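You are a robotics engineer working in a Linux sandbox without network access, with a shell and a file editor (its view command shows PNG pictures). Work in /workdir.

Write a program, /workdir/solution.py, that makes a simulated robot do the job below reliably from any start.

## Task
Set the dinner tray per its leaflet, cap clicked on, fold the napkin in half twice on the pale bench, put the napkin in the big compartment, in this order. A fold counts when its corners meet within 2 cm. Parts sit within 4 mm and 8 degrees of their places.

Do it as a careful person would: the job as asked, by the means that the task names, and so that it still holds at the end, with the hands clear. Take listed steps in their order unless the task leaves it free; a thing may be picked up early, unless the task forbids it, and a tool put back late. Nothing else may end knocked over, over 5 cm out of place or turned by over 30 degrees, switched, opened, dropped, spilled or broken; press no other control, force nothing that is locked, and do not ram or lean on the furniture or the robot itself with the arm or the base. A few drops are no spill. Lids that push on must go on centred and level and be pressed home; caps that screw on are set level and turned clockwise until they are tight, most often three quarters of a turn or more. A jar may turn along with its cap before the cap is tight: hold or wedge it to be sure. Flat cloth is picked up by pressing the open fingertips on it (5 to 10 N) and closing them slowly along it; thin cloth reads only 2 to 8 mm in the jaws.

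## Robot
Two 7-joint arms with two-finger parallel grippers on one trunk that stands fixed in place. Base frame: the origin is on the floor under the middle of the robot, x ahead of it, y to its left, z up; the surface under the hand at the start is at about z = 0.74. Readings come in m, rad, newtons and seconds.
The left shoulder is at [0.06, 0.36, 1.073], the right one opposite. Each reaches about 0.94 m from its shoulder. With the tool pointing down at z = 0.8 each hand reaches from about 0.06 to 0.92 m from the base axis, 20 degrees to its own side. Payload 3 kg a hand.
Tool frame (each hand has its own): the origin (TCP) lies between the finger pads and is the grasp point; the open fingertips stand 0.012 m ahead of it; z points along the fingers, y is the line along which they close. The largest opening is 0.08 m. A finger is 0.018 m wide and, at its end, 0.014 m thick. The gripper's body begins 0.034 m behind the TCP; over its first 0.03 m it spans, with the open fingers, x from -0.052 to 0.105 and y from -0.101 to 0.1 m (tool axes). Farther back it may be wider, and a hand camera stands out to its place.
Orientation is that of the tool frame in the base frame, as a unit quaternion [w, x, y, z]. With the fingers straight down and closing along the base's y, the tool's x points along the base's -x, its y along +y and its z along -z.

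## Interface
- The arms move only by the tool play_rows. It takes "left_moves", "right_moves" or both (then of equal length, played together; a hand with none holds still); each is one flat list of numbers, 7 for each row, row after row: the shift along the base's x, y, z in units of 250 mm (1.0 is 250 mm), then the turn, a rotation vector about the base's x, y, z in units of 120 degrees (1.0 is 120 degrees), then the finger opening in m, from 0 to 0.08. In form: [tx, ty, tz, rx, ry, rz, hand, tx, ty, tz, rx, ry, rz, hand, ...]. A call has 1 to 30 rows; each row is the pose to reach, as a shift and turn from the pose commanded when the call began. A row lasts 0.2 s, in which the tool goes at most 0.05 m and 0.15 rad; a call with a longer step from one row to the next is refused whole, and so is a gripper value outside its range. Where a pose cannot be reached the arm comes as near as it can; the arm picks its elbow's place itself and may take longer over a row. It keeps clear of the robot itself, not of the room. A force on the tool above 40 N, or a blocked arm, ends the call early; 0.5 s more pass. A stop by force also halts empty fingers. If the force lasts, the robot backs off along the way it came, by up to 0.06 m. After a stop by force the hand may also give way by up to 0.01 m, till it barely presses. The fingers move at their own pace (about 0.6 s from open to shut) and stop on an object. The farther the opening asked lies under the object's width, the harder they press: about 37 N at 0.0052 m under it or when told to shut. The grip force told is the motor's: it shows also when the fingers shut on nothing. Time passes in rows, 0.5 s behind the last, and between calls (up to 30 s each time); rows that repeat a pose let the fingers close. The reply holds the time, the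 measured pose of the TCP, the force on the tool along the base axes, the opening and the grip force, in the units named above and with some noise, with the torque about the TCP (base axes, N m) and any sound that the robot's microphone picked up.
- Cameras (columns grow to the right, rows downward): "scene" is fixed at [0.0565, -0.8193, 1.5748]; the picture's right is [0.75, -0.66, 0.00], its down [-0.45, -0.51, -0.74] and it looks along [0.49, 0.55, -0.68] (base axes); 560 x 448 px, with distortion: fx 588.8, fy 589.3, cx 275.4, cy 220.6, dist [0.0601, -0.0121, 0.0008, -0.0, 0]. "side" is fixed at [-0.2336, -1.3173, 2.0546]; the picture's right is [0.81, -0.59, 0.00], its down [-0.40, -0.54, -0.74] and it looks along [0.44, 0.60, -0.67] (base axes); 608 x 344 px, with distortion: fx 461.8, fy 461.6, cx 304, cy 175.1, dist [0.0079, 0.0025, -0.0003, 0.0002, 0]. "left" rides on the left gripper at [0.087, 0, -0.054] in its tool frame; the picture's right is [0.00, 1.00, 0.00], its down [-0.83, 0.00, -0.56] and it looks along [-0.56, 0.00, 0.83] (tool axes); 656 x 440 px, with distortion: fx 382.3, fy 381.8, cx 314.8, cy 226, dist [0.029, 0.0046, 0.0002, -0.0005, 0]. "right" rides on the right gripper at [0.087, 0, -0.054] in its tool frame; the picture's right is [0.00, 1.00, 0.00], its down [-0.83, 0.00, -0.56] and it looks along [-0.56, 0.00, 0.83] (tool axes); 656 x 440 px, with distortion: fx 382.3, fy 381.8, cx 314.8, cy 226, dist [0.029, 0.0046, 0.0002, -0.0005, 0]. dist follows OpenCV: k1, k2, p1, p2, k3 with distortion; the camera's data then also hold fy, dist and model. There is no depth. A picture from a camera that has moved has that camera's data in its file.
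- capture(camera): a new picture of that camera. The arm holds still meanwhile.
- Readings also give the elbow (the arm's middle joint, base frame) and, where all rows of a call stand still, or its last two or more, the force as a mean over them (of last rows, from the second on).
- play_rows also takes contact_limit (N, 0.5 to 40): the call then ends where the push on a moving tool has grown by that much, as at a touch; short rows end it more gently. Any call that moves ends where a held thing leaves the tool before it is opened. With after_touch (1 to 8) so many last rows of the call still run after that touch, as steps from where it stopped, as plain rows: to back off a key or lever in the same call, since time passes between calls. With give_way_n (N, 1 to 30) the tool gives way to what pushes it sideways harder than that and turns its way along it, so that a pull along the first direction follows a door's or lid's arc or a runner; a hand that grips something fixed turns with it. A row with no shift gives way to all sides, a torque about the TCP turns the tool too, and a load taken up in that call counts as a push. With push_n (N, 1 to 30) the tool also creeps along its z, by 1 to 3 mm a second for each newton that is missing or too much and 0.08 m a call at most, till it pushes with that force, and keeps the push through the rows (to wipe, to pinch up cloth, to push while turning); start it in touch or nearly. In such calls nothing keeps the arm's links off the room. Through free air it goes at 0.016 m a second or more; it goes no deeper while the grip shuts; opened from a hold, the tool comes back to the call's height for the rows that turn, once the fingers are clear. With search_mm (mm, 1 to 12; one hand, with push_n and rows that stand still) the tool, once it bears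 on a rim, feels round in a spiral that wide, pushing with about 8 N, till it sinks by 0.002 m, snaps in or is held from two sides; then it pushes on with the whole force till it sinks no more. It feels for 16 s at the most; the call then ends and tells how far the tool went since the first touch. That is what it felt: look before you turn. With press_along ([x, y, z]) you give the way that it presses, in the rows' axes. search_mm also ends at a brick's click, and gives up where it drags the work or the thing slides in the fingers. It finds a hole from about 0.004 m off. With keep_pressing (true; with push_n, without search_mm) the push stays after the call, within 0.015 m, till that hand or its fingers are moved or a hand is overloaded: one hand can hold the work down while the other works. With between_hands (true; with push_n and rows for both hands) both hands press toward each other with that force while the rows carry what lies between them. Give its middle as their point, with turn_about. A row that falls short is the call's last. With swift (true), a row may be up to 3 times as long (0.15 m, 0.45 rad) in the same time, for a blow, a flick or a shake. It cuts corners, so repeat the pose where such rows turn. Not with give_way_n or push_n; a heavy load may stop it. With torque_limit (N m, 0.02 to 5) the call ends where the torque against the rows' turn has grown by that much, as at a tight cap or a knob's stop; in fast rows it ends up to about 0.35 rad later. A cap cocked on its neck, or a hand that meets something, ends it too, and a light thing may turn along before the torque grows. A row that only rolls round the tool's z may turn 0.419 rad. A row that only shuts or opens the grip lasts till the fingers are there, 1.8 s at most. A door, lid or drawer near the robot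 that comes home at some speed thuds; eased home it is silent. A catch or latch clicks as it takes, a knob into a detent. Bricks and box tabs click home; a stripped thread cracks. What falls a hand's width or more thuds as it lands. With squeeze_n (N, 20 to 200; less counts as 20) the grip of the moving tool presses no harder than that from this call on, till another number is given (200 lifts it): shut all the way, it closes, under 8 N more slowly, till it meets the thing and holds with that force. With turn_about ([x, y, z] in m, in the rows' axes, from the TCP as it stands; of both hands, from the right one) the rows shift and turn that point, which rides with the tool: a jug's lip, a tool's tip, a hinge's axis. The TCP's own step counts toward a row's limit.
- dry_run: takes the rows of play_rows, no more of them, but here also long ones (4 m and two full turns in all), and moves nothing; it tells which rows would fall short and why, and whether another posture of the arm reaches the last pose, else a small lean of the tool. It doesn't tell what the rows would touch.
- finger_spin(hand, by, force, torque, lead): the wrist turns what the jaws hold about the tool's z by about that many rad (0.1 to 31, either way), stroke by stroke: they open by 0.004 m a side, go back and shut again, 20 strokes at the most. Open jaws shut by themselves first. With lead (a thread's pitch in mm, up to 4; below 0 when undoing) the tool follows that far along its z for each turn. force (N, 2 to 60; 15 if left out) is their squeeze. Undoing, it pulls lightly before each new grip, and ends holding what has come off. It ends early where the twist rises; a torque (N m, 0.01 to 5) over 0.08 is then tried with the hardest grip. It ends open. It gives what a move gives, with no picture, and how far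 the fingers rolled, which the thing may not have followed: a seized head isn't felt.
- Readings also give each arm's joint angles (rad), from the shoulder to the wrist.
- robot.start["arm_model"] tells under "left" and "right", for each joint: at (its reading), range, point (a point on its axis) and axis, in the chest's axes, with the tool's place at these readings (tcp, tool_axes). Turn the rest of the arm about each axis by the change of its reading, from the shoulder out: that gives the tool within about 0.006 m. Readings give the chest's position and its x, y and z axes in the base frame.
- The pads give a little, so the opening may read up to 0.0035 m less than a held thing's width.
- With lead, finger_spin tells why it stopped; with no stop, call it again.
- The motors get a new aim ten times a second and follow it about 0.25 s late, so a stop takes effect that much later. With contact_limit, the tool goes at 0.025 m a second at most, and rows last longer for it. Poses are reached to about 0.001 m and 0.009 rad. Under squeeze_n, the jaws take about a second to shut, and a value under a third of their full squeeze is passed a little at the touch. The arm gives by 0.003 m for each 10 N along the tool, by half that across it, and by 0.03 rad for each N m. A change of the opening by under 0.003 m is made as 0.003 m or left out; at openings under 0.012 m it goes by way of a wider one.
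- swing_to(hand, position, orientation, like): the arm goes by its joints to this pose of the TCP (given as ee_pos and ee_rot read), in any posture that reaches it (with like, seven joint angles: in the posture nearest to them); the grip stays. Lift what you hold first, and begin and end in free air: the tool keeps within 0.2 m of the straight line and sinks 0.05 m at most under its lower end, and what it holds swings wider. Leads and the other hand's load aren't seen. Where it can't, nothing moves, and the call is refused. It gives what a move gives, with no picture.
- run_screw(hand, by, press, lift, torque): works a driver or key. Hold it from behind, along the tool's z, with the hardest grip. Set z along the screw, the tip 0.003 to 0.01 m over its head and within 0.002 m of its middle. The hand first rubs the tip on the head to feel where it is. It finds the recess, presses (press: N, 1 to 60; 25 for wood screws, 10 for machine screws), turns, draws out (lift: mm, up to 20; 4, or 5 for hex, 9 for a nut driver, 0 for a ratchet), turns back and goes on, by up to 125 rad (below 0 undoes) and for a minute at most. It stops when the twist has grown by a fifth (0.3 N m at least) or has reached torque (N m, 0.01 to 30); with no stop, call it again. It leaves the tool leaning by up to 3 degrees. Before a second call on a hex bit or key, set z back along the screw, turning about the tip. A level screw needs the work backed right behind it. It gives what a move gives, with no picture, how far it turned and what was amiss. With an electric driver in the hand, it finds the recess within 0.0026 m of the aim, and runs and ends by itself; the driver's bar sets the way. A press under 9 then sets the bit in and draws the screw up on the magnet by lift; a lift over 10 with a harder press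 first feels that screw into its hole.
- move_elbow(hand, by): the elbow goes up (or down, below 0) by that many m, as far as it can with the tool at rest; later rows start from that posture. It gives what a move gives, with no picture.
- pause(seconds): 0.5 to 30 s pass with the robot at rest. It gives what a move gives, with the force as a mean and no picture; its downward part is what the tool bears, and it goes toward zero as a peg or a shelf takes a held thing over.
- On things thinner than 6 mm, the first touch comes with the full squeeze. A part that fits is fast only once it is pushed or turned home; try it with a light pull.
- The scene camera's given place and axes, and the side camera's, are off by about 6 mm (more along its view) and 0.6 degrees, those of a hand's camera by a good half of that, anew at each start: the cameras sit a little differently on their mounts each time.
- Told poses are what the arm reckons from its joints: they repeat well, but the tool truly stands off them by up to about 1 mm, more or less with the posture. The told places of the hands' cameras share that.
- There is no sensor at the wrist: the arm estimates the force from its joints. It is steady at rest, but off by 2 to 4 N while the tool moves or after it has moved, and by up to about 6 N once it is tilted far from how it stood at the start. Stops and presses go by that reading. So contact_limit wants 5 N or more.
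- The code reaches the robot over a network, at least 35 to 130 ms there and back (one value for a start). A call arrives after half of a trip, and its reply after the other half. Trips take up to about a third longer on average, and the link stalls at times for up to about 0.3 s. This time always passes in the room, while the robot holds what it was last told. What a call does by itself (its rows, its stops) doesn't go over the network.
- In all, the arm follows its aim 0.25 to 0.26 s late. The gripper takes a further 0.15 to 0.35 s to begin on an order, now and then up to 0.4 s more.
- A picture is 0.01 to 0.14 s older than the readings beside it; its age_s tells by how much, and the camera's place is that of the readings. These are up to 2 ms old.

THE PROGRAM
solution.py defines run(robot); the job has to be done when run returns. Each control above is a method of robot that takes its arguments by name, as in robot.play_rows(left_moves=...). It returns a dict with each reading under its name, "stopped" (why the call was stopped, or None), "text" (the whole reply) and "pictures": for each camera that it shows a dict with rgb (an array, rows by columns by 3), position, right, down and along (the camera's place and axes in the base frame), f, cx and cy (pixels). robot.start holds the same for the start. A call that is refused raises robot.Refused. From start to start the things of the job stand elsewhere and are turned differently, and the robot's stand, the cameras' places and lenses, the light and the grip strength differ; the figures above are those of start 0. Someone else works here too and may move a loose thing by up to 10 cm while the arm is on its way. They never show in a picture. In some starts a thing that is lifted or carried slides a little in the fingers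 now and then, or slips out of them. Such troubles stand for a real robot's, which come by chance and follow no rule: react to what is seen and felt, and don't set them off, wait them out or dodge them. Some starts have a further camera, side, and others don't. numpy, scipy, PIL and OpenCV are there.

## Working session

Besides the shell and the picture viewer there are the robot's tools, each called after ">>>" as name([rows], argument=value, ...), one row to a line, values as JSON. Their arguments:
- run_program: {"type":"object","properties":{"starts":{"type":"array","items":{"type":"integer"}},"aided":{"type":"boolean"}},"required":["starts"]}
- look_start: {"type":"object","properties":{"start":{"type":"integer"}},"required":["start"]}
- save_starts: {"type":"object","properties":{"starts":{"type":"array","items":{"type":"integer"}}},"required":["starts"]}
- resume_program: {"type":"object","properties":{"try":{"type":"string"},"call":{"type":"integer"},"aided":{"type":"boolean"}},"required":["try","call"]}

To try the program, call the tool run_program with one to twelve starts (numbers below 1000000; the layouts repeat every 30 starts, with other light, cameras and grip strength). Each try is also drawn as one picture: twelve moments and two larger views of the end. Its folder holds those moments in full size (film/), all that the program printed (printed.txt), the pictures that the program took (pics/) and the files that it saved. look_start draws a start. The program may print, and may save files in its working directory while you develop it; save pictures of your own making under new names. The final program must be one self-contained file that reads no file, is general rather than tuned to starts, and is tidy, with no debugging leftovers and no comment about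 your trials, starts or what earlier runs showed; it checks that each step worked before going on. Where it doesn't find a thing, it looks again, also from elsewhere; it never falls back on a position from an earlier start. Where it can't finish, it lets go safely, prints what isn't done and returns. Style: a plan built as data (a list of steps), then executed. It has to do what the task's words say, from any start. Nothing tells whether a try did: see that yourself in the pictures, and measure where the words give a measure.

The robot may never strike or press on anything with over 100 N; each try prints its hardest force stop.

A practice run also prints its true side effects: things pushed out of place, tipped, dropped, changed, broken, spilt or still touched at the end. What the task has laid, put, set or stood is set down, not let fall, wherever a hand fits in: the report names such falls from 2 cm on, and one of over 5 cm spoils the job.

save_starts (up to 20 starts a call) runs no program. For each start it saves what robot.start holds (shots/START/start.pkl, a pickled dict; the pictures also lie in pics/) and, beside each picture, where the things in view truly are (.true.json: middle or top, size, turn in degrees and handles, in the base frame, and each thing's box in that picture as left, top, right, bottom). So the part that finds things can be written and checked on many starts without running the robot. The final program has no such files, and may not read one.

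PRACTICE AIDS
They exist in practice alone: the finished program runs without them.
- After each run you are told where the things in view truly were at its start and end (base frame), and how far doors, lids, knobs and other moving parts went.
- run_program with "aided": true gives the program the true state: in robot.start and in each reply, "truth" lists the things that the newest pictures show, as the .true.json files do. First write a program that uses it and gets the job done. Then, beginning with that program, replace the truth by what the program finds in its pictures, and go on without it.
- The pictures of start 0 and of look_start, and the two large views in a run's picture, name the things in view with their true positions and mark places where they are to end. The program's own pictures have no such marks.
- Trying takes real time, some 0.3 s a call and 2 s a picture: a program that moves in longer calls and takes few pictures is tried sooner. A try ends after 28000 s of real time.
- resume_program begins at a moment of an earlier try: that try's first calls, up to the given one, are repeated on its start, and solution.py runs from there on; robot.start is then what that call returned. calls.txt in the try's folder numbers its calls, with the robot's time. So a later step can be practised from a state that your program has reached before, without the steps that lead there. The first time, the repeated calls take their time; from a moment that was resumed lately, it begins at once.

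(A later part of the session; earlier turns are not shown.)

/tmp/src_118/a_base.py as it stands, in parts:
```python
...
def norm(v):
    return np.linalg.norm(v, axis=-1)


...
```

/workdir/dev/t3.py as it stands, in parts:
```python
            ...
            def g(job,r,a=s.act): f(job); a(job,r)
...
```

>>> run_program(starts=[180,181,183,184,185,186,187,188,189,191,193,227], aided=true)

```text
start 180: the program ran to its end; ended at 317 s after 146 calls; force stops 0; side effects: none; picture: runs/119_start180/film.png
truly, at the start (base frame, m): tea cup middle [0.458, 0.168, 0.78], turned -90.0 degrees; dipping dish middle [0.459, 0.086, 0.757], turned -90.0 degrees; vinegar flask middle [0.459, 0.01, 0.779], turned -90.0 degrees; tea cup lid middle [0.537, 0.128, 0.758], turned -90.0 degrees; walnut chopstick middle [0.37, 0.088, 0.759], turned -90.0 degrees; walnut chopstick middle [0.404, 0.088, 0.759], turned -90.0 degrees; flask cap middle [0.537, 0.038, 0.754], turned -90.0 degrees; napkin middle [0.672, 0.265, 0.757], its own corners [[0.613, 0.327, 0.741], [0.594, 0.187, 0.741], [0.751, 0.199, 0.741], [0.734, 0.344, 0.741]], 25% lying open; pale bench top [0.696, -0.25, 0.74], turned -90.0 degrees; big compartment top [0.576, -0.525, 0.745], turned -90.0 degrees; bamboo peg middle [0.553, 0.525, 0.791], turned -90.0 degrees; bamboo peg middle [0.597, 0.525, 0.791], turned -90.0 degrees; bamboo peg middle [0.509, 0.525, 0.791], turned -90.0 degrees; bamboo peg middle [0.465, 0.525, 0.791], turned -90.0 degrees; bamboo peg middle [0.553, 0.57, 0.791], turned -90.0 degrees; bamboo peg middle [0.597, 0.57, 0.791], turned -90.0 degrees
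truly, at the end (base frame, m): tea cup middle [0.458, 0.168, 0.78], turned -90.0 degrees; dipping dish middle [0.459, 0.086, 0.757], turned -90.0 degrees; vinegar flask middle [0.459, 0.01, 0.779], turned -90.0 degrees; tea cup lid middle [0.537, 0.128, 0.758], turned -90.0 degrees; walnut chopstick middle [0.37, 0.088, 0.759], turned -90.0 degrees; walnut chopstick middle [0.404, 0.088, 0.759], turned -90.0 degrees; flask cap middle [0.537, 0.038, 0.754], turned -90.0 degrees; napkin middle [0.575, -0.532, 0.75], its own corners [[0.502, -0.445, 0.746], [0.507, -0.449, 0.746], [0.505, -0.458, 0.755], [0.501, -0.457, 0.754]], 26% lying open; pale bench top [0.696, -0.25, 0.74], turned -90.0 degrees; big compartment top [0.576, -0.525, 0.745], turned -90.0 degrees; dinner tray middle [0.521, -0.525, 0.748], turned -90.0 degrees; bamboo peg middle [0.465, 0.525, 0.791], turned -90.0 degrees; bamboo peg middle [0.509, 0.525, 0.791], turned -90.0 degrees; bamboo peg middle [0.465, 0.57, 0.791], turned -90.0 degrees; bamboo peg middle [0.553, 0.525, 0.791], turned -90.0 degrees; bamboo peg middle [0.509, 0.57, 0.791], turned -90.0 degrees

start 181: the program ran to its end; ended at 336 s after 155 calls; force stops 0; side effects: none; picture: runs/119_start181/film.png
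truly, at the start (base frame, m): tea cup middle [0.444, 0.179, 0.78], turned -92.0 degrees; dipping dish middle [0.441, 0.097, 0.757], turned -92.0 degrees; vinegar flask middle [0.439, 0.021, 0.779], turned -92.0 degrees; tea cup lid middle [0.52, 0.137, 0.758], turned -92.0 degrees; walnut chopstick middle [0.352, 0.102, 0.759], turned -92.0 degrees; walnut chopstick middle [0.386, 0.101, 0.759], turned -92.0 degrees; flask cap middle [0.518, 0.047, 0.754], turned -92.0 degrees; napkin middle [0.672, 0.265, 0.757], its own corners [[0.613, 0.327, 0.741], [0.594, 0.187, 0.741], [0.751, 0.199, 0.741], [0.734, 0.344, 0.741]], 25% lying open; pale bench top [0.696, -0.25, 0.74], turned -90.0 degrees; big compartment top [0.576, -0.525, 0.745], turned -90.0 degrees; grey prep tray middle [0.444, 0.099, 0.748], turned -92.0 degrees; bamboo peg middle [0.509, 0.525, 0.791], turned -90.0 degrees; bamboo peg middle [0.465, 0.525, 0.791], turned -90.0 degrees; bamboo peg middle [0.553, 0.525, 0.791], turned -90.0 degrees; bamboo peg middle [0.597, 0.525, 0.791], turned -90.0 degrees; bamboo peg middle [0.509, 0.57, 0.791], turned -90.0 degrees
truly, at the end (base frame, m): tea cup middle [0.444, 0.179, 0.78], turned -92.0 degrees; dipping dish middle [0.441, 0.097, 0.757], turned -92.0 degrees; vinegar flask middle [0.439, 0.021, 0.779], turned -92.0 degrees; tea cup lid middle [0.52, 0.137, 0.758], turned -92.0 degrees; walnut chopstick middle [0.352, 0.102, 0.759], turned -92.0 degrees; walnut chopstick middle [0.386, 0.101, 0.759], turned -92.0 degrees; flask cap middle [0.518, 0.047, 0.754], turned -92.0 degrees; napkin middle [0.568, -0.536, 0.752], its own corners [[0.484, -0.47, 0.747], [0.489, -0.475, 0.746], [0.492, -0.46, 0.749], [0.487, -0.459, 0.749]], 25% lying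 open; pale bench top [0.696, -0.25, 0.74], turned -90.0 degrees; big compartment top [0.576, -0.525, 0.745], turned -90.0 degrees; dinner tray middle [0.521, -0.525, 0.748], turned -90.0 degrees; dinner tray leaflet middle [0.876, -0.371, 0.873], turned -92.0 degrees; bamboo peg middle [0.465, 0.525, 0.791], turned -90.0 degrees; bamboo peg middle [0.509, 0.525, 0.791], turned -90.0 degrees; bamboo peg middle [0.465, 0.57, 0.791], turned -90.0 degrees; bamboo peg middle [0.553, 0.525, 0.791], turned -90.0 degrees

start 183: the program ran to its end; ended at 310 s after 141 calls; force stops 0; side effects: none; picture: runs/119_start183/film.png
truly, at the start (base frame, m): tea cup middle [0.434, 0.193, 0.78], turned -90.0 degrees; dipping dish middle [0.434, 0.111, 0.757], turned -90.0 degrees; vinegar flask middle [0.433, 0.035, 0.779], turned -90.0 degrees; tea cup lid middle [0.512, 0.152, 0.758], turned -90.0 degrees; walnut chopstick middle [0.345, 0.113, 0.759], turned -90.0 degrees; walnut chopstick middle [0.379, 0.113, 0.759], turned -90.0 degrees; flask cap middle [0.511, 0.062, 0.754], turned -90.0 degrees; napkin middle [0.672, 0.265, 0.757], its own corners [[0.613, 0.327, 0.741], [0.594, 0.187, 0.741], [0.751, 0.199, 0.741], [0.734, 0.344, 0.741]], 25% lying open; pale bench top [0.696, -0.25, 0.74], turned -90.0 degrees; big compartment top [0.576, -0.525, 0.745], turned -90.0 degrees; dinner tray leaflet middle [0.826, -0.26, 0.873], turned -95.0 degrees; grey prep tray middle [0.437, 0.113, 0.748], turned -90.0 degrees; dinner tray middle [0.521, -0.525, 0.748], turned -90.0 degrees; bamboo peg middle [0.553, 0.525, 0.791], turned -90.0 degrees; bamboo peg middle [0.597, 0.525, 0.791], turned -90.0 degrees; bamboo peg middle [0.509, 0.525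, 0.791], turned -90.0 degrees
truly, at the end (base frame, m): tea cup middle [0.434, 0.193, 0.78], turned -90.0 degrees; dipping dish middle [0.434, 0.111, 0.757], turned -90.0 degrees; vinegar flask middle [0.433, 0.035, 0.779], turned -90.0 degrees; tea cup lid middle [0.512, 0.152, 0.758], turned -90.0 degrees; walnut chopstick middle [0.345, 0.113, 0.759], turned -90.0 degrees; walnut chopstick middle [0.379, 0.113, 0.759], turned -90.0 degrees; flask cap middle [0.511, 0.062, 0.754], turned -90.0 degrees; napkin middle [0.574, -0.53, 0.752], its own corners [[0.494, -0.45, 0.746], [0.503, -0.453, 0.746], [0.504, -0.456, 0.757], [0.497, -0.457, 0.747]], 25% lying open; pale bench top [0.696, -0.25, 0.74], turned -90.0 degrees; big compartment top [0.576, -0.525, 0.745], turned -90.0 degrees; dinner tray middle [0.521, -0.525, 0.748], turned -90.0 degrees; bamboo peg middle [0.465, 0.525, 0.791], turned -90.0 degrees; bamboo peg middle [0.509, 0.525, 0.791], turned -90.0 degrees; bamboo peg middle [0.465, 0.57, 0.791], turned -90.0 degrees; bamboo peg middle [0.553, 0.525, 0.791], turned -90.0 degrees; bamboo peg middle [0.509, 0.57, 0.791], turned -90.0 degrees

start 184: the program ran to its end; ended at 306 s after 141 calls; force stops 0; side effects: none; picture: runs/119_start184/film.png
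truly, at the start (base frame, m): tea cup middle [0.45, 0.17, 0.78], turned -92.0 degrees; dipping dish middle [0.447, 0.088, 0.757], turned -92.0 degrees; vinegar flask middle [0.444, 0.012, 0.779], turned -92.0 degrees; tea cup lid middle [0.526, 0.127, 0.758], turned -92.0 degrees; walnut chopstick middle [0.358, 0.093, 0.759], turned -92.0 degrees; walnut chopstick middle [0.392, 0.092, 0.759], turned -92.0 degrees; flask cap middle [0.523, 0.037, 0.754], turned -92.0 degrees; napkin middle [0.672, 0.265, 0.757], its own corners [[0.613, 0.327, 0.741], [0.594, 0.187, 0.741], [0.751, 0.199, 0.741], [0.734, 0.344, 0.741]], 25% lying open; pale bench top [0.696, -0.25, 0.74], turned -90.0 degrees; big compartment top [0.576, -0.525, 0.745], turned -90.0 degrees; dinner tray leaflet middle [0.847, -0.306, 0.873], turned -97.0 degrees; grey prep tray middle [0.45, 0.09, 0.748], turned -92.0 degrees; bamboo peg middle [0.597, 0.525, 0.791], turned -90.0 degrees; bamboo peg middle [0.553, 0.525, 0.791], turned -90.0 degrees; chopstick cup middle [0.686, 0.548, 0.79], turned -90.0 degrees; bamboo peg middle [0.509, 0.525, 0.791], turned -90.0 degrees
truly, at the end (base frame, m): tea cup middle [0.45, 0.17, 0.78], turned -92.0 degrees; dipping dish middle [0.447, 0.088, 0.757], turned -92.0 degrees; vinegar flask middle [0.444, 0.012, 0.779], turned -93.0 degrees; tea cup lid middle [0.526, 0.127, 0.758], turned -92.0 degrees; walnut chopstick middle [0.358, 0.093, 0.759], turned -92.0 degrees; walnut chopstick middle [0.392, 0.092, 0.759], turned -92.0 degrees; flask cap middle [0.523, 0.037, 0.754], turned -92.0 degrees; napkin middle [0.572, -0.532, 0.749], its own corners [[0.493, -0.452, 0.747], [0.501, -0.454, 0.746], [0.495, -0.463, 0.756], [0.492, -0.459, 0.756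]], 27% lying open; pale bench top [0.696, -0.25, 0.74], turned -90.0 degrees; big compartment top [0.576, -0.525, 0.745], turned -90.0 degrees; dinner tray middle [0.521, -0.525, 0.748], turned -90.0 degrees; bamboo peg middle [0.465, 0.525, 0.791], turned -90.0 degrees; bamboo peg middle [0.509, 0.525, 0.791], turned -90.0 degrees; bamboo peg middle [0.465, 0.57, 0.791], turned -90.0 degrees; dinner tray leaflet middle [0.847, -0.306, 0.873], turned -97.0 degrees; bamboo peg middle [0.553, 0.525, 0.791], turned -90.0 degrees

start 185: the program ran to its end; ended at 302 s after 142 calls; force stops 0; side effects: none; picture: runs/119_start185/film.png
truly, at the start (base frame, m): tea cup middle [0.445, 0.169, 0.78], turned -91.0 degrees; dipping dish middle [0.443, 0.087, 0.757], turned -91.0 degrees; vinegar flask middle [0.442, 0.011, 0.779], turned -91.0 degrees; tea cup lid middle [0.522, 0.128, 0.758], turned -91.0 degrees; walnut chopstick middle [0.355, 0.09, 0.759], turned -91.0 degrees; walnut chopstick middle [0.389, 0.09, 0.759], turned -91.0 degrees; flask cap middle [0.521, 0.038, 0.754], turned -91.0 degrees; napkin middle [0.672, 0.265, 0.757], its own corners [[0.613, 0.327, 0.741], [0.594, 0.187, 0.741], [0.751, 0.199, 0.741], [0.734, 0.344, 0.741]], 25% lying open; pale bench top [0.696, -0.25, 0.74], turned -90.0 degrees; big compartment top [0.576, -0.525, 0.745], turned -90.0 degrees; dinner tray leaflet middle [0.857, -0.282, 0.873], turned -105.0 degrees; bamboo peg middle [0.597, 0.525, 0.791], turned -90.0 degrees; bamboo peg middle [0.553, 0.525, 0.791], turned -90.0 degrees; bamboo peg middle [0.509, 0.525, 0.791], turned -90.0 degrees; bamboo peg middle [0.465, 0.525, 0.791], turned -90.0 degrees; bamboo peg middle [0.597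, 0.57, 0.791], turned -90.0 degrees
truly, at the end (base frame, m): tea cup middle [0.445, 0.169, 0.78], turned -91.0 degrees; dipping dish middle [0.443, 0.087, 0.757], turned -91.0 degrees; vinegar flask middle [0.442, 0.011, 0.779], turned -91.0 degrees; tea cup lid middle [0.522, 0.128, 0.758], turned -91.0 degrees; walnut chopstick middle [0.355, 0.09, 0.759], turned -91.0 degrees; walnut chopstick middle [0.389, 0.09, 0.759], turned -91.0 degrees; flask cap middle [0.521, 0.038, 0.754], turned -91.0 degrees; napkin middle [0.571, -0.532, 0.749], its own corners [[0.492, -0.448, 0.75], [0.496, -0.452, 0.749], [0.499, -0.464, 0.757], [0.494, -0.461, 0.75]], 26% lying open; pale bench top [0.696, -0.25, 0.74], turned -90.0 degrees; big compartment top [0.576, -0.525, 0.745], turned -90.0 degrees; dinner tray middle [0.521, -0.525, 0.748], turned -90.0 degrees; bamboo peg middle [0.465, 0.525, 0.791], turned -90.0 degrees; bamboo peg middle [0.509, 0.525, 0.791], turned -90.0 degrees; bamboo peg middle [0.465, 0.57, 0.791], turned -90.0 degrees; bamboo peg middle [0.553, 0.525, 0.791], turned -90.0 degrees; bamboo peg middle [0.509, 0.57, 0.791], turned -90.0 degrees

start 186: the program ran to its end; ended at 299 s after 141 calls; force stops 0; side effects: none; picture: runs/119_start186/film.png
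truly, at the start (base frame, m): tea cup middle [0.442, 0.18, 0.78], turned -86.0 degrees; dipping dish middle [0.449, 0.098, 0.757], turned -86.0 degrees; vinegar flask middle [0.455, 0.022, 0.779], turned -86.0 degrees; tea cup lid middle [0.523, 0.146, 0.758], turned -86.0 degrees; walnut chopstick middle [0.36, 0.093, 0.759], turned -86.0 degrees; walnut chopstick middle [0.394, 0.096, 0.759], turned -86.0 degrees; flask cap middle [0.53, 0.057, 0.754], turned -86.0 degrees; napkin middle [0.672, 0.265, 0.757], its own corners [[0.613, 0.327, 0.741], [0.594, 0.187, 0.741], [0.751, 0.199, 0.741], [0.734, 0.344, 0.741]], 25% lying open; pale bench top [0.696, -0.25, 0.74], turned -90.0 degrees; big compartment top [0.576, -0.525, 0.745], turned -90.0 degrees; dinner tray leaflet middle [0.823, -0.16, 0.873], turned -88.0 degrees; bamboo peg middle [0.553, 0.525, 0.791], turned -90.0 degrees; bamboo peg middle [0.509, 0.525, 0.791], turned -90.0 degrees; bamboo peg middle [0.597, 0.525, 0.791], turned -90.0 degrees; bamboo peg middle [0.465, 0.525, 0.791], turned -90.0 degrees; grey prep tray middle [0.451, 0.1, 0.748], turned -86.0 degrees
truly, at the end (base frame, m): tea cup middle [0.442, 0.18, 0.78], turned -86.0 degrees; dipping dish middle [0.449, 0.098, 0.757], turned -86.0 degrees; vinegar flask middle [0.455, 0.022, 0.779], turned -86.0 degrees; tea cup lid middle [0.523, 0.146, 0.758], turned -86.0 degrees; walnut chopstick middle [0.36, 0.093, 0.759], turned -86.0 degrees; walnut chopstick middle [0.394, 0.096, 0.759], turned -86.0 degrees; flask cap middle [0.53, 0.057, 0.754], turned -86.0 degrees; napkin middle [0.572, -0.522, 0.749], its own corners [[0.49, -0.444, 0.746], [0.496, -0.448, 0.746], [0.502, -0.449, 0.756], [0.496, -0.447, 0.757]],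 26% lying open; pale bench top [0.696, -0.25, 0.74], turned -90.0 degrees; big compartment top [0.576, -0.525, 0.745], turned -90.0 degrees; dinner tray middle [0.521, -0.525, 0.748], turned -90.0 degrees; bamboo peg middle [0.465, 0.525, 0.791], turned -90.0 degrees; bamboo peg middle [0.509, 0.525, 0.791], turned -90.0 degrees; bamboo peg middle [0.465, 0.57, 0.791], turned -90.0 degrees; bamboo peg middle [0.553, 0.525, 0.791], turned -90.0 degrees; bamboo peg middle [0.509, 0.57, 0.791], turned -90.0 degrees

start 187: the program ran to its end; ended at 360 s after 169 calls; force stops 0; side effects: none; picture: runs/119_start187/film.png
truly, at the start (base frame, m): tea cup middle [0.453, 0.169, 0.78], turned -91.0 degrees; dipping dish middle [0.451, 0.087, 0.757], turned -91.0 degrees; vinegar flask middle [0.449, 0.011, 0.779], turned -91.0 degrees; tea cup lid middle [0.53, 0.127, 0.758], turned -91.0 degrees; walnut chopstick middle [0.362, 0.091, 0.759], turned -91.0 degrees; walnut chopstick middle [0.396, 0.09, 0.759], turned -91.0 degrees; flask cap middle [0.528, 0.037, 0.754], turned -91.0 degrees; napkin middle [0.672, 0.265, 0.757], its own corners [[0.613, 0.327, 0.741], [0.594, 0.187, 0.741], [0.751, 0.199, 0.741], [0.734, 0.344, 0.741]], 25% lying open; pale bench top [0.696, -0.25, 0.74], turned -90.0 degrees; big compartment top [0.576, -0.525, 0.745], turned -90.0 degrees; grey prep tray middle [0.454, 0.089, 0.748], turned -91.0 degrees; dinner tray leaflet middle [0.846, -0.253, 0.873], turned -84.0 degrees; dinner tray middle [0.521, -0.525, 0.748], turned -90.0 degrees
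truly, at the end (base frame, m): tea cup middle [0.453, 0.169, 0.78], turned -91.0 degrees; dipping dish middle [0.451, 0.087, 0.757], turned -91.0 degrees; vinegar flask middle [0.449, 0.011, 0.779], turned -92.0 degrees; tea cup lid middle [0.53, 0.127, 0.758], turned -91.0 degrees; walnut chopstick middle [0.362, 0.091, 0.759], turned -91.0 degrees; walnut chopstick middle [0.396, 0.09, 0.759], turned -91.0 degrees; flask cap middle [0.528, 0.037, 0.754], turned -91.0 degrees; napkin middle [0.569, -0.53, 0.75], its own corners [[0.489, -0.451, 0.748], [0.497, -0.455, 0.747], [0.496, -0.46, 0.754], [0.49, -0.459, 0.754]], 27% lying open; pale bench top [0.696, -0.25, 0.74], turned -90.0 degrees; big compartment top [0.576, -0.525, 0.745], turned -90.0 degrees; dinner tray middle [0.521, -0.525, 0.748], turned -90.0 degrees; bamboo peg middle [0.509, 0.525, 0.791], turned -90.0 degrees; bamboo peg middle [0.553, 0.525, 0.791], turned -90.0 degrees; bamboo peg middle [0.553, 0.57, 0.791], turned -90.0 degrees; bamboo peg middle [0.597, 0.525, 0.791], turned -90.0 degrees; bamboo peg middle [0.597, 0.57, 0.791], turned -90.0 degrees

start 188: the program ran to its end; ended at 300 s after 141 calls; force stops 0; side effects: none; picture: runs/119_start188/film.png
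truly, at the start (base frame, m): tea cup middle [0.448, 0.187, 0.78], turned -91.0 degrees; dipping dish middle [0.447, 0.105, 0.757], turned -91.0 degrees; vinegar flask middle [0.447, 0.029, 0.779], turned -91.0 degrees; tea cup lid middle [0.526, 0.146, 0.758], turned -91.0 degrees; walnut chopstick middle [0.358, 0.108, 0.759], turned -91.0 degrees; walnut chopstick middle [0.392, 0.108, 0.759], turned -91.0 degrees; flask cap middle [0.525, 0.056, 0.754], turned -91.0 degrees; napkin middle [0.672, 0.265, 0.757], its own corners [[0.613, 0.327, 0.741], [0.594, 0.187, 0.741], [0.751, 0.199, 0.741], [0.734, 0.344, 0.741]], 25% lying open; pale bench top [0.696, -0.25, 0.74], turned -90.0 degrees; big compartment top [0.576, -0.525, 0.745], turned -90.0 degrees; dinner tray leaflet middle [0.857, -0.216, 0.873], turned -100.0 degrees; grey prep tray middle [0.45, 0.107, 0.748], turned -91.0 degrees; bamboo peg middle [0.553, 0.525, 0.791], turned -90.0 degrees; bamboo peg middle [0.509, 0.525, 0.791], turned -90.0 degrees; bamboo peg middle [0.597, 0.525, 0.791], turned -90.0 degrees; bamboo peg middle [0.465, 0.525, 0.791], turned -90.0 degrees
truly, at the end (base frame, m): tea cup middle [0.448, 0.187, 0.78], turned -91.0 degrees; dipping dish middle [0.447, 0.105, 0.757], turned -91.0 degrees; vinegar flask middle [0.447, 0.029, 0.779], turned -91.0 degrees; tea cup lid middle [0.526, 0.146, 0.758], turned -91.0 degrees; walnut chopstick middle [0.358, 0.108, 0.759], turned -91.0 degrees; walnut chopstick middle [0.392, 0.108, 0.759], turned -91.0 degrees; flask cap middle [0.525, 0.056, 0.754], turned -91.0 degrees; napkin middle [0.565, -0.533, 0.751], its own corners [[0.489, -0.458, 0.747], [0.493, -0.464, 0.746], [0.492, -0.458, 0.755], [0.487, -0.456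, 0.756]], 25% lying open; pale bench top [0.696, -0.25, 0.74], turned -90.0 degrees; big compartment top [0.576, -0.525, 0.745], turned -90.0 degrees; dinner tray middle [0.521, -0.525, 0.748], turned -90.0 degrees; bamboo peg middle [0.465, 0.525, 0.791], turned -90.0 degrees; bamboo peg middle [0.509, 0.525, 0.791], turned -90.0 degrees; bamboo peg middle [0.465, 0.57, 0.791], turned -90.0 degrees; bamboo peg middle [0.553, 0.525, 0.791], turned -90.0 degrees; bamboo peg middle [0.509, 0.57, 0.791], turned -90.0 degrees

start 189: the program ran to its end; ended at 316 s after 144 calls; force stops 0; side effects: none; picture: runs/119_start189/film.png
truly, at the start (base frame, m): tea cup middle [0.429, 0.186, 0.78], turned -89.0 degrees; dipping dish middle [0.43, 0.104, 0.757], turned -89.0 degrees; vinegar flask middle [0.431, 0.028, 0.779], turned -89.0 degrees; tea cup lid middle [0.507, 0.147, 0.758], turned -89.0 degrees; walnut chopstick middle [0.341, 0.105, 0.759], turned -89.0 degrees; walnut chopstick middle [0.375, 0.105, 0.759], turned -89.0 degrees; flask cap middle [0.508, 0.057, 0.754], turned -89.0 degrees; napkin middle [0.672, 0.264, 0.757], its own corners [[0.613, 0.327, 0.741], [0.594, 0.187, 0.741], [0.751, 0.198, 0.741], [0.734, 0.344, 0.741]], 25% lying open; pale bench top [0.696, -0.25, 0.74], turned -90.0 degrees; big compartment top [0.576, -0.525, 0.745], turned -90.0 degrees; dinner tray leaflet middle [0.87, -0.244, 0.873], turned -84.0 degrees; bamboo peg middle [0.509, 0.525, 0.791], turned -90.0 degrees; bamboo peg middle [0.465, 0.525, 0.791], turned -90.0 degrees; bamboo peg middle [0.553, 0.525, 0.791], turned -90.0 degrees; bamboo peg middle [0.597, 0.525, 0.791], turned -90.0 degrees; grey prep tray middle [0.433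, 0.106, 0.748], turned -89.0 degrees
truly, at the end (base frame, m): tea cup middle [0.429, 0.186, 0.78], turned -89.0 degrees; dipping dish middle [0.43, 0.104, 0.757], turned -89.0 degrees; vinegar flask middle [0.431, 0.028, 0.779], turned -89.0 degrees; tea cup lid middle [0.507, 0.147, 0.758], turned -89.0 degrees; walnut chopstick middle [0.341, 0.105, 0.759], turned -89.0 degrees; walnut chopstick middle [0.375, 0.105, 0.759], turned -89.0 degrees; flask cap middle [0.508, 0.057, 0.754], turned -89.0 degrees; napkin middle [0.566, -0.533, 0.751], its own corners [[0.493, -0.457, 0.746], [0.497, -0.463, 0.746], [0.495, -0.455, 0.752], [0.49, -0.45, 0.753]], 26% lying open; pale bench top [0.696, -0.25, 0.74], turned -90.0 degrees; big compartment top [0.576, -0.525, 0.745], turned -90.0 degrees; dinner tray middle [0.521, -0.525, 0.748], turned -90.0 degrees; bamboo peg middle [0.465, 0.525, 0.791], turned -90.0 degrees; bamboo peg middle [0.509, 0.525, 0.791], turned -90.0 degrees; bamboo peg middle [0.553, 0.525, 0.791], turned -90.0 degrees; bamboo peg middle [0.509, 0.57, 0.791], turned -90.0 degrees; bamboo peg middle [0.553, 0.57, 0.791], turned -90.0 degrees

start 191: the program ran to its end; ended at 368 s after 167 calls; force stops 0; side effects: none; picture: runs/119_start191/film.png
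truly, at the start (base frame, m): tea cup middle [0.459, 0.198, 0.78], turned -90.0 degrees; dipping dish middle [0.46, 0.116, 0.757], turned -90.0 degrees; vinegar flask middle [0.46, 0.04, 0.779], turned -90.0 degrees; tea cup lid middle [0.537, 0.158, 0.758], turned -90.0 degrees; walnut chopstick middle [0.371, 0.117, 0.759], turned -90.0 degrees; walnut chopstick middle [0.405, 0.117, 0.759], turned -90.0 degrees; flask cap middle [0.538, 0.068, 0.754], turned -90.0 degrees; napkin middle [0.672, 0.264, 0.757], its own corners [[0.613, 0.327, 0.741], [0.594, 0.187, 0.741], [0.751, 0.198, 0.741], [0.734, 0.344, 0.741]], 25% lying open; pale bench top [0.696, -0.25, 0.74], turned -90.0 degrees; big compartment top [0.576, -0.525, 0.745], turned -90.0 degrees; dinner tray leaflet middle [0.86, -0.252, 0.873], turned -79.0 degrees; bamboo peg middle [0.509, 0.525, 0.791], turned -90.0 degrees; bamboo peg middle [0.553, 0.525, 0.791], turned -90.0 degrees; bamboo peg middle [0.465, 0.525, 0.791], turned -90.0 degrees; bamboo peg middle [0.597, 0.525, 0.791], turned -90.0 degrees; grey prep tray middle [0.463, 0.118, 0.748], turned -90.0 degrees
truly, at the end (base frame, m): tea cup middle [0.459, 0.198, 0.78], turned -90.0 degrees; dipping dish middle [0.46, 0.116, 0.757], turned -90.0 degrees; vinegar flask middle [0.46, 0.04, 0.779], turned -90.0 degrees; tea cup lid middle [0.537, 0.158, 0.758], turned -90.0 degrees; walnut chopstick middle [0.371, 0.117, 0.759], turned -90.0 degrees; walnut chopstick middle [0.405, 0.117, 0.759], turned -90.0 degrees; flask cap middle [0.538, 0.068, 0.754], turned -90.0 degrees; napkin middle [0.569, -0.54, 0.75], its own corners [[0.492, -0.465, 0.746], [0.495, -0.47, 0.746], [0.505, -0.453, 0.755], [0.505, -0.452, 0.751]],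 26% lying open; pale bench top [0.696, -0.25, 0.74], turned -90.0 degrees; big compartment top [0.576, -0.525, 0.745], turned -90.0 degrees; dinner tray middle [0.521, -0.525, 0.748], turned -90.0 degrees; bamboo peg middle [0.465, 0.525, 0.791], turned -90.0 degrees; bamboo peg middle [0.509, 0.525, 0.791], turned -90.0 degrees; bamboo peg middle [0.465, 0.57, 0.791], turned -90.0 degrees; bamboo peg middle [0.553, 0.525, 0.791], turned -90.0 degrees; bamboo peg middle [0.509, 0.57, 0.791], turned -90.0 degrees

start 193: the program ran to its end; ended at 312 s after 142 calls; force stops 0; side effects: none; picture: runs/119_start193/film.png
truly, at the start (base frame, m): tea cup middle [0.452, 0.189, 0.78], turned -95.0 degrees; dipping dish middle [0.445, 0.107, 0.757], turned -95.0 degrees; vinegar flask middle [0.438, 0.031, 0.779], turned -95.0 degrees; tea cup lid middle [0.526, 0.142, 0.758], turned -95.0 degrees; walnut chopstick middle [0.356, 0.117, 0.759], turned -95.0 degrees; walnut chopstick middle [0.39, 0.114, 0.759], turned -95.0 degrees; flask cap middle [0.518, 0.053, 0.754], turned -95.0 degrees; napkin middle [0.672, 0.265, 0.757], its own corners [[0.613, 0.327, 0.741], [0.594, 0.187, 0.741], [0.751, 0.199, 0.741], [0.734, 0.344, 0.741]], 25% lying open; pale bench top [0.696, -0.25, 0.74], turned -90.0 degrees; big compartment top [0.576, -0.525, 0.745], turned -90.0 degrees; grey prep tray middle [0.448, 0.109, 0.748], turned -95.0 degrees; dinner tray leaflet middle [0.849, -0.197, 0.873], turned -102.0 degrees; bamboo peg middle [0.597, 0.525, 0.791], turned -90.0 degrees; bamboo peg middle [0.553, 0.525, 0.791], turned -90.0 degrees; bamboo peg middle [0.509, 0.525, 0.791], turned -90.0 degrees; bamboo peg middle [0.465, 0.525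, 0.791], turned -90.0 degrees
truly, at the end (base frame, m): tea cup middle [0.452, 0.189, 0.78], turned -95.0 degrees; dipping dish middle [0.445, 0.107, 0.757], turned -95.0 degrees; vinegar flask middle [0.438, 0.031, 0.779], turned -95.0 degrees; tea cup lid middle [0.526, 0.142, 0.758], turned -95.0 degrees; walnut chopstick middle [0.356, 0.117, 0.759], turned -95.0 degrees; walnut chopstick middle [0.39, 0.114, 0.759], turned -95.0 degrees; flask cap middle [0.518, 0.053, 0.754], turned -95.0 degrees; napkin middle [0.566, -0.534, 0.75], its own corners [[0.482, -0.465, 0.746], [0.488, -0.469, 0.746], [0.489, -0.462, 0.755], [0.485, -0.46, 0.757]], 26% lying open; pale bench top [0.696, -0.25, 0.74], turned -90.0 degrees; big compartment top [0.576, -0.525, 0.745], turned -90.0 degrees; dinner tray middle [0.521, -0.525, 0.748], turned -90.0 degrees; bamboo peg middle [0.465, 0.525, 0.791], turned -90.0 degrees; bamboo peg middle [0.509, 0.525, 0.791], turned -90.0 degrees; bamboo peg middle [0.465, 0.57, 0.791], turned -90.0 degrees; bamboo peg middle [0.553, 0.525, 0.791], turned -90.0 degrees; bamboo peg middle [0.509, 0.57, 0.791], turned -90.0 degrees

start 227: the program ran to its end; ended at 379 s after 164 calls; force stops 0; side effects: none; picture: runs/119_start227/film.png
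truly, at the start (base frame, m): tea cup middle [0.431, 0.167, 0.78], turned -90.0 degrees; dipping dish middle [0.432, 0.085, 0.757], turned -90.0 degrees; vinegar flask middle [0.432, 0.009, 0.779], turned -90.0 degrees; tea cup lid middle [0.509, 0.127, 0.758], turned -90.0 degrees; walnut chopstick middle [0.343, 0.086, 0.759], turned -90.0 degrees; walnut chopstick middle [0.377, 0.086, 0.759], turned -90.0 degrees; flask cap middle [0.51, 0.037, 0.754], turned -90.0 degrees; napkin middle [0.672, 0.265, 0.757], its own corners [[0.613, 0.327, 0.741], [0.594, 0.187, 0.741], [0.751, 0.199, 0.741], [0.734, 0.344, 0.741]], 25% lying open; pale bench top [0.696, -0.25, 0.74], turned -90.0 degrees; big compartment top [0.576, -0.525, 0.745], turned -90.0 degrees; dinner tray leaflet middle [0.77, -0.17, 0.873], turned -93.0 degrees; grey prep tray middle [0.435, 0.087, 0.748], turned -90.0 degrees; dinner tray middle [0.521, -0.525, 0.748], turned -90.0 degrees; bamboo peg middle [0.597, 0.525, 0.791], turned -90.0 degrees; bamboo peg middle [0.553, 0.525, 0.791], turned -90.0 degrees; bamboo peg middle [0.509, 0.525, 0.791], turned -90.0 degrees
truly, at the end (base frame, m): tea cup middle [0.431, 0.167, 0.78], turned -90.0 degrees; dipping dish middle [0.432, 0.085, 0.757], turned -90.0 degrees; vinegar flask middle [0.367, -0.009, 0.763], turned -79.0 degrees; tea cup lid middle [0.509, 0.127, 0.758], turned -90.0 degrees; walnut chopstick middle [0.333, 0.087, 0.758], turned -101.0 degrees; walnut chopstick middle [0.357, 0.095, 0.759], turned -106.0 degrees; flask cap middle [0.51, 0.037, 0.754], turned -90.0 degrees; napkin middle [0.568, -0.538, 0.75], its own corners [[0.484, -0.468, 0.75], [0.491, -0.475, 0.746], [0.491, -0.463, 0.75], [0.487, -0.458, 0.75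]], 27% lying open; big compartment top [0.576, -0.525, 0.745], turned -90.0 degrees; dinner tray middle [0.521, -0.525, 0.748], turned -90.0 degrees; bamboo peg middle [0.465, 0.525, 0.791], turned -90.0 degrees; bamboo peg middle [0.509, 0.525, 0.791], turned -90.0 degrees; bamboo peg middle [0.465, 0.57, 0.791], turned -90.0 degrees; bamboo peg middle [0.553, 0.525, 0.791], turned -90.0 degrees; bamboo peg middle [0.509, 0.57, 0.791], turned -90.0 degrees; bamboo peg middle [0.553, 0.57, 0.791], turned -90.0 degrees
```

```bash
cd /workdir; cat > tools/f2.py <<'E'
import sys,re,glob,ast,numpy as np
f=lambda v:'('+' '.join('%3d'%a for a in np.round(v))+')'
N=lambda l:np.array(ast.literal_eval(l[l.index('[['):l.index(']]')+2]))
S=[]
for pre in sys.argv[1:]:
  for d in sorted(glob.glob(f'/workdir/runs/{pre}_*')):
    L=open(d+'/log.txt').read().split('\n'); s=[i for i,l in enumerate(L) if l.startswith('STEP') and ' fold_twice call' in l]
    if not s: continue
    V=([l for l in L if l.startswith('V ')]or[''])[0][4:].replace(' ','').replace("'",'')
    T={};H=None;step='';seen=[];first=None
    for l in L[s[-1]:]:
        m=re.search(r'l\[\d+\] (\[.*?\])',l)
        if m: H=np.array(ast.literal_eval(m[1]))*1000
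        if l.startswith('STEP'): step=l.split(' call')[0].split()[-1]
        if l.startswith('C left sees'): seen.append(np.array([float(v) for v in l[l.index('[')+1:-1].split()])*1000)
        if l.startswith('N ') and '[[' in l and 'no truth' not in l:
            tag=l.split()[1] if not l.startswith('N [[') else step
            T.setdefault(tag,[]).append((N(l),H))
    C0,H0=T['fold_twice'][0]; g=lambda t,i=-1:T[t][i]
    Cf,Hf=T['fold_twice'][2]; Hr=g('released')[1] if 'released' in T else Hf; E=g('check_fold_twice')[0]
    out=[d[-3:],V.ljust(20),len(s),'yaw%3d'%round(np.degrees(np.arctan2(*(C0[3]-C0[0])[1::-1]))),'sw']
    out+=['%3d'%(g(t)[0][0,1]-C0[0,1]) for t in('top','freeR','chased') if t in T]
    out+=['ferr',f(seen[2]-seen[0]+C0[3,:2]-Cf[0,:2]),'mv%3d'%(Hr[1]-Hf[1])]
    if 'chased' in T: out+=['c0-h',f((g('chased')[0][0]-Hr)[:2]),'c3-h y',*['%3d'%(c[3,1]-Hr[1]) for c,_ in T['chased']+T.get('released',[])]]
    out+=['rel',f((g('released')[0][3]-g('released')[0][0])[:2])] if 'released' in T else []
    out+=['F2',f(E[3]-E[0])]
    print(*out)
    if 'check_stowed' in T:
        Z=g('check_stowed')[0]; P=g('check_pressed')[0]
        S.append([d[-3:],V.ljust(20),'c3-c0',f(P[3]-P[0]),*[f((g(t)[0][3]-g(t)[0][0]-P[3]+P[0])[:2]) if t in T else '    -    ' for t in('stowup','stow0','stow1','stow2','stow4','check_stowed')],'c1',f(Z[1]-Z[0]),'c3',f(Z[3]-Z[0]),'END',round(max(np.linalg.norm(a-b) for a in Z for b in Z),1)])
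for s in S: print(*s)
E
python3 tools/f2.py 119; python3 tools/sum.py 119 | cut -c1-200
```

```text
180 (0.012,left,0.05)    1 yaw  1 sw   6   6   6 ferr ( -3   0) mv  5 c0-h (-48  14) c3-h y  15  10  14 rel (  8   1) F2 (  4  -2  11)
181 (0.016,right,0.05)   1 yaw  0 sw  10  10   9 ferr (  0  -3) mv  8 c0-h (-49  18) c3-h y  17  18  26 rel ( 10   9) F2 (  9  10  12)
183 (0.008,right,0.05)   1 yaw  1 sw  14  14  14 ferr (  1  -4) mv 11 c0-h (-53  20) c3-h y   1   1  14 rel ( 12  -4) F2 (  8   1   0)
184 (0.016,left,0.05)    1 yaw  0 sw   0   0  -1 ferr ( -6  -7) mv  2 c0-h (-44  14) c3-h y  12   3   8 rel (  2  -7) F2 ( -1  -5  11)
185 (0.008,left,0.065)   1 yaw  0 sw  15  15  15 ferr ( -5  -6) mv 10 c0-h (-45  22) c3-h y  11   7   9 rel (  0 -13) F2 (  0 -12   3)
186 (0.008,left,0.05)    1 yaw  0 sw  14  14  14 ferr (  0  -2) mv 14 c0-h (-50  17) c3-h y  15   8  10 rel ( 10  -4) F2 (  7  -4  13)
187 (0.012,left,0.065)   1 yaw  0 sw   6   6   5 ferr ( -4  -2) mv  6 c0-h (-45  13) c3-h y  14   5  14 rel (  6   1) F2 (  1   2   5)
188 (0.016,left,0.065)   1 yaw  0 sw  16  16  16 ferr ( -7  -4) mv 12 c0-h (-42  19) c3-h y  15   7  10 rel ( 62  -9) F2 ( -1   3   9)
189 (0.016,right,0.065)  1 yaw  0 sw  14  13  13 ferr (-11  -1) mv 13 c0-h (-38  17) c3-h y  15  15  25 rel (  0   9) F2 ( -2   8   6)
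191 (0.012,right,0.065)  1 yaw  1 sw  13  13  13 ferr ( -2   0) mv 12 c0-h (-49  16) c3-h y  16  16  25 rel ( 24   9) F2 ( 15  16   5)
193 (0.008,right,0.065)  1 yaw  0 sw  16  16  16 ferr ( -2  -4) mv 14 c0-h (-48  18) c3-h y  14  14  23 rel ( 10   6) F2 (  6   7  10)
227 (0.012,right,0.05)   1 yaw  0 sw  17  17  17 ferr ( -5  -3) mv 15 c0-h (-46  19) c3-h y  16  16  25 rel ( 14   6) F2 (  6  10   3)
180 (0.012,left,0.05)    c3-c0 (  2  -2   8) (  1  -5) ( -1  -5) ( -7  -6) ( -6  -4) ( -3 -11) ( -3 -10) c1 (  5  -4   0) c3 ( -1 -12   8) END 16.1
181 (0.016,right,0.05)   c3-c0 (  7  10   9) (  2  -1) (  3  -2) (  4  -3) (  5  -5) ( -1   0) ( -4   1) c1 (  5  -5  -1) c3 (  3  11   2) END 16.4
183 (0.008,right,0.05)   c3-c0 (  9   3  -1) ( -2   0) ( -1  -1) ( -6  -8) ( -9  -8) ( -6 -11) ( -6 -10) c1 (  9  -3   0) c3 (  3  -7   1) END 16.0
184 (0.016,left,0.05)    c3-c0 ( -2  -5   9) ( -1  -2) ( -2  -1) ( -2   1) ( -2   2) (  1  -2) (  1  -2) c1 (  8  -2  -1) c3 ( -1  -7   9) END 14.7
185 (0.008,left,0.065)   c3-c0 (  1 -13   2) (  1   1) ( -1   1) ( -1   0) ( -2   0) (  1   0) (  1   0) c1 (  4  -4  -1) c3 (  2 -13   0) END 18.8
186 (0.008,left,0.05)    c3-c0 (  6  -4  11) (  0   0) ( -1  -1) ( -2   0) ( -2  -1) (  1   1) (  0   1) c1 (  6  -4   0) c3 (  6  -3  11) END 16.4
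187 (0.012,left,0.065)   c3-c0 (  1   1   4) (  0  -2) (  0  -2) ( -1  -5) ( -1  -8) (  0  -8) (  0  -9) c1 (  8  -4  -1) c3 (  1  -8   6) END 12.9
188 (0.016,left,0.065)   c3-c0 ( -1   3   9) (  1   0) (  0   0) (  1   3) (  1   0) (  0   0) ( -1  -1) c1 (  4  -6  -1) c3 ( -2   2   9) END 14.1
189 (0.016,right,0.065)  c3-c0 ( -3   9   5) (  1  -2) (  2  -2) (  2   0) (  2  -2) (  0  -2) (  0  -2) c1 (  4  -6   0) c3 ( -3   7   7) END 16.3
191 (0.012,right,0.065)  c3-c0 ( 14  15   4) (  1   0) (  2  -1) (  3  -6) (  1  -5) ( -1  -2) ( -1  -2) c1 (  3  -5   0) c3 ( 13  13   5) END 21.7
193 (0.008,right,0.065)  c3-c0 (  4   8   6) (  1  -1) (  1  -1) (  0  -1) (  0  -4) ( -4  -3) ( -1  -3) c1 (  6  -4   0) c3 (  3   5  11) END 14.5
227 (0.012,right,0.05)   c3-c0 (  4  10   0) (  0   0) (  2  -1) (  5  -2) ( 10  -7) ( -1   0) ( -1   0) c1 (  7  -7  -4) c3 (  3  10   0) END 17.9
119_s180 sp 0.95/.90; sm 1.0/.95; V 8 (0.012, 'left', 0.05); F1 9,7; F2 15; pr 12; END 16
119_s181 sp 0.95/.89; sm 0.99/.93; sm 1.0/.94; V 5 (0.016, 'right', 0.05); F1 11,10; F2 22; pr 21; END 16
119_s183 sp 0.96/.90; sm 1.0/.94; V 3 (0.008, 'right', 0.05); F1 9,9; F2 21; pr 19; END 16
119_s184 sp 0.95/.90; sm 0.99/.94; V 6 (0.016, 'left', 0.05); F1 9,8; F2 16; pr 14; END 15
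119_s185 sp 0.96/.89; sm 0.99/.94; V 4 (0.008, 'left', 0.065); F1 9,8; F2 20; pr 19; END 19
119_s186 sp 0.96/.90; sm 0.99/.94; V 0 (0.008, 'left', 0.05); F1 9,8; F2 23; pr 18; END 16
119_s187 sp 0.94/.88; sm 0.97/.92; HANG; sm 1.0/.95; V 10 (0.012, 'left', 0.065); F1 11,6; F2 13; pr 11; END 13
119_s188 sp 0.95/.89; sm 1.0/.94; V 2 (0.016, 'left', 0.065); F1 9,8; F2 15; pr 15; END 14
119_s189 sp 0.95/.89; sm 1.0/.93; V 1 (0.016, 'right', 0.065); F1 11,7; F2 20; pr 21; END 16
119_s191 sp 0.94/.88; sm 1.0/.94; HANG; sm 1.0/.95; V 9 (0.012, 'right', 0.065); F1 10,7; F2 28; pr 27; END 22
119_s193 sp 0.95/.89; sm 1.0/.94; V 7 (0.008, 'right', 0.065); F1 12,6; F2 20; pr 19; END 15
119_s227 sp 0.89/.83; sm 0.98/.92; HANG; sm 1.0/.95; V 11 (0.012, 'right', 0.05); F1 14,11; F2 21; pr 20; END 18
```

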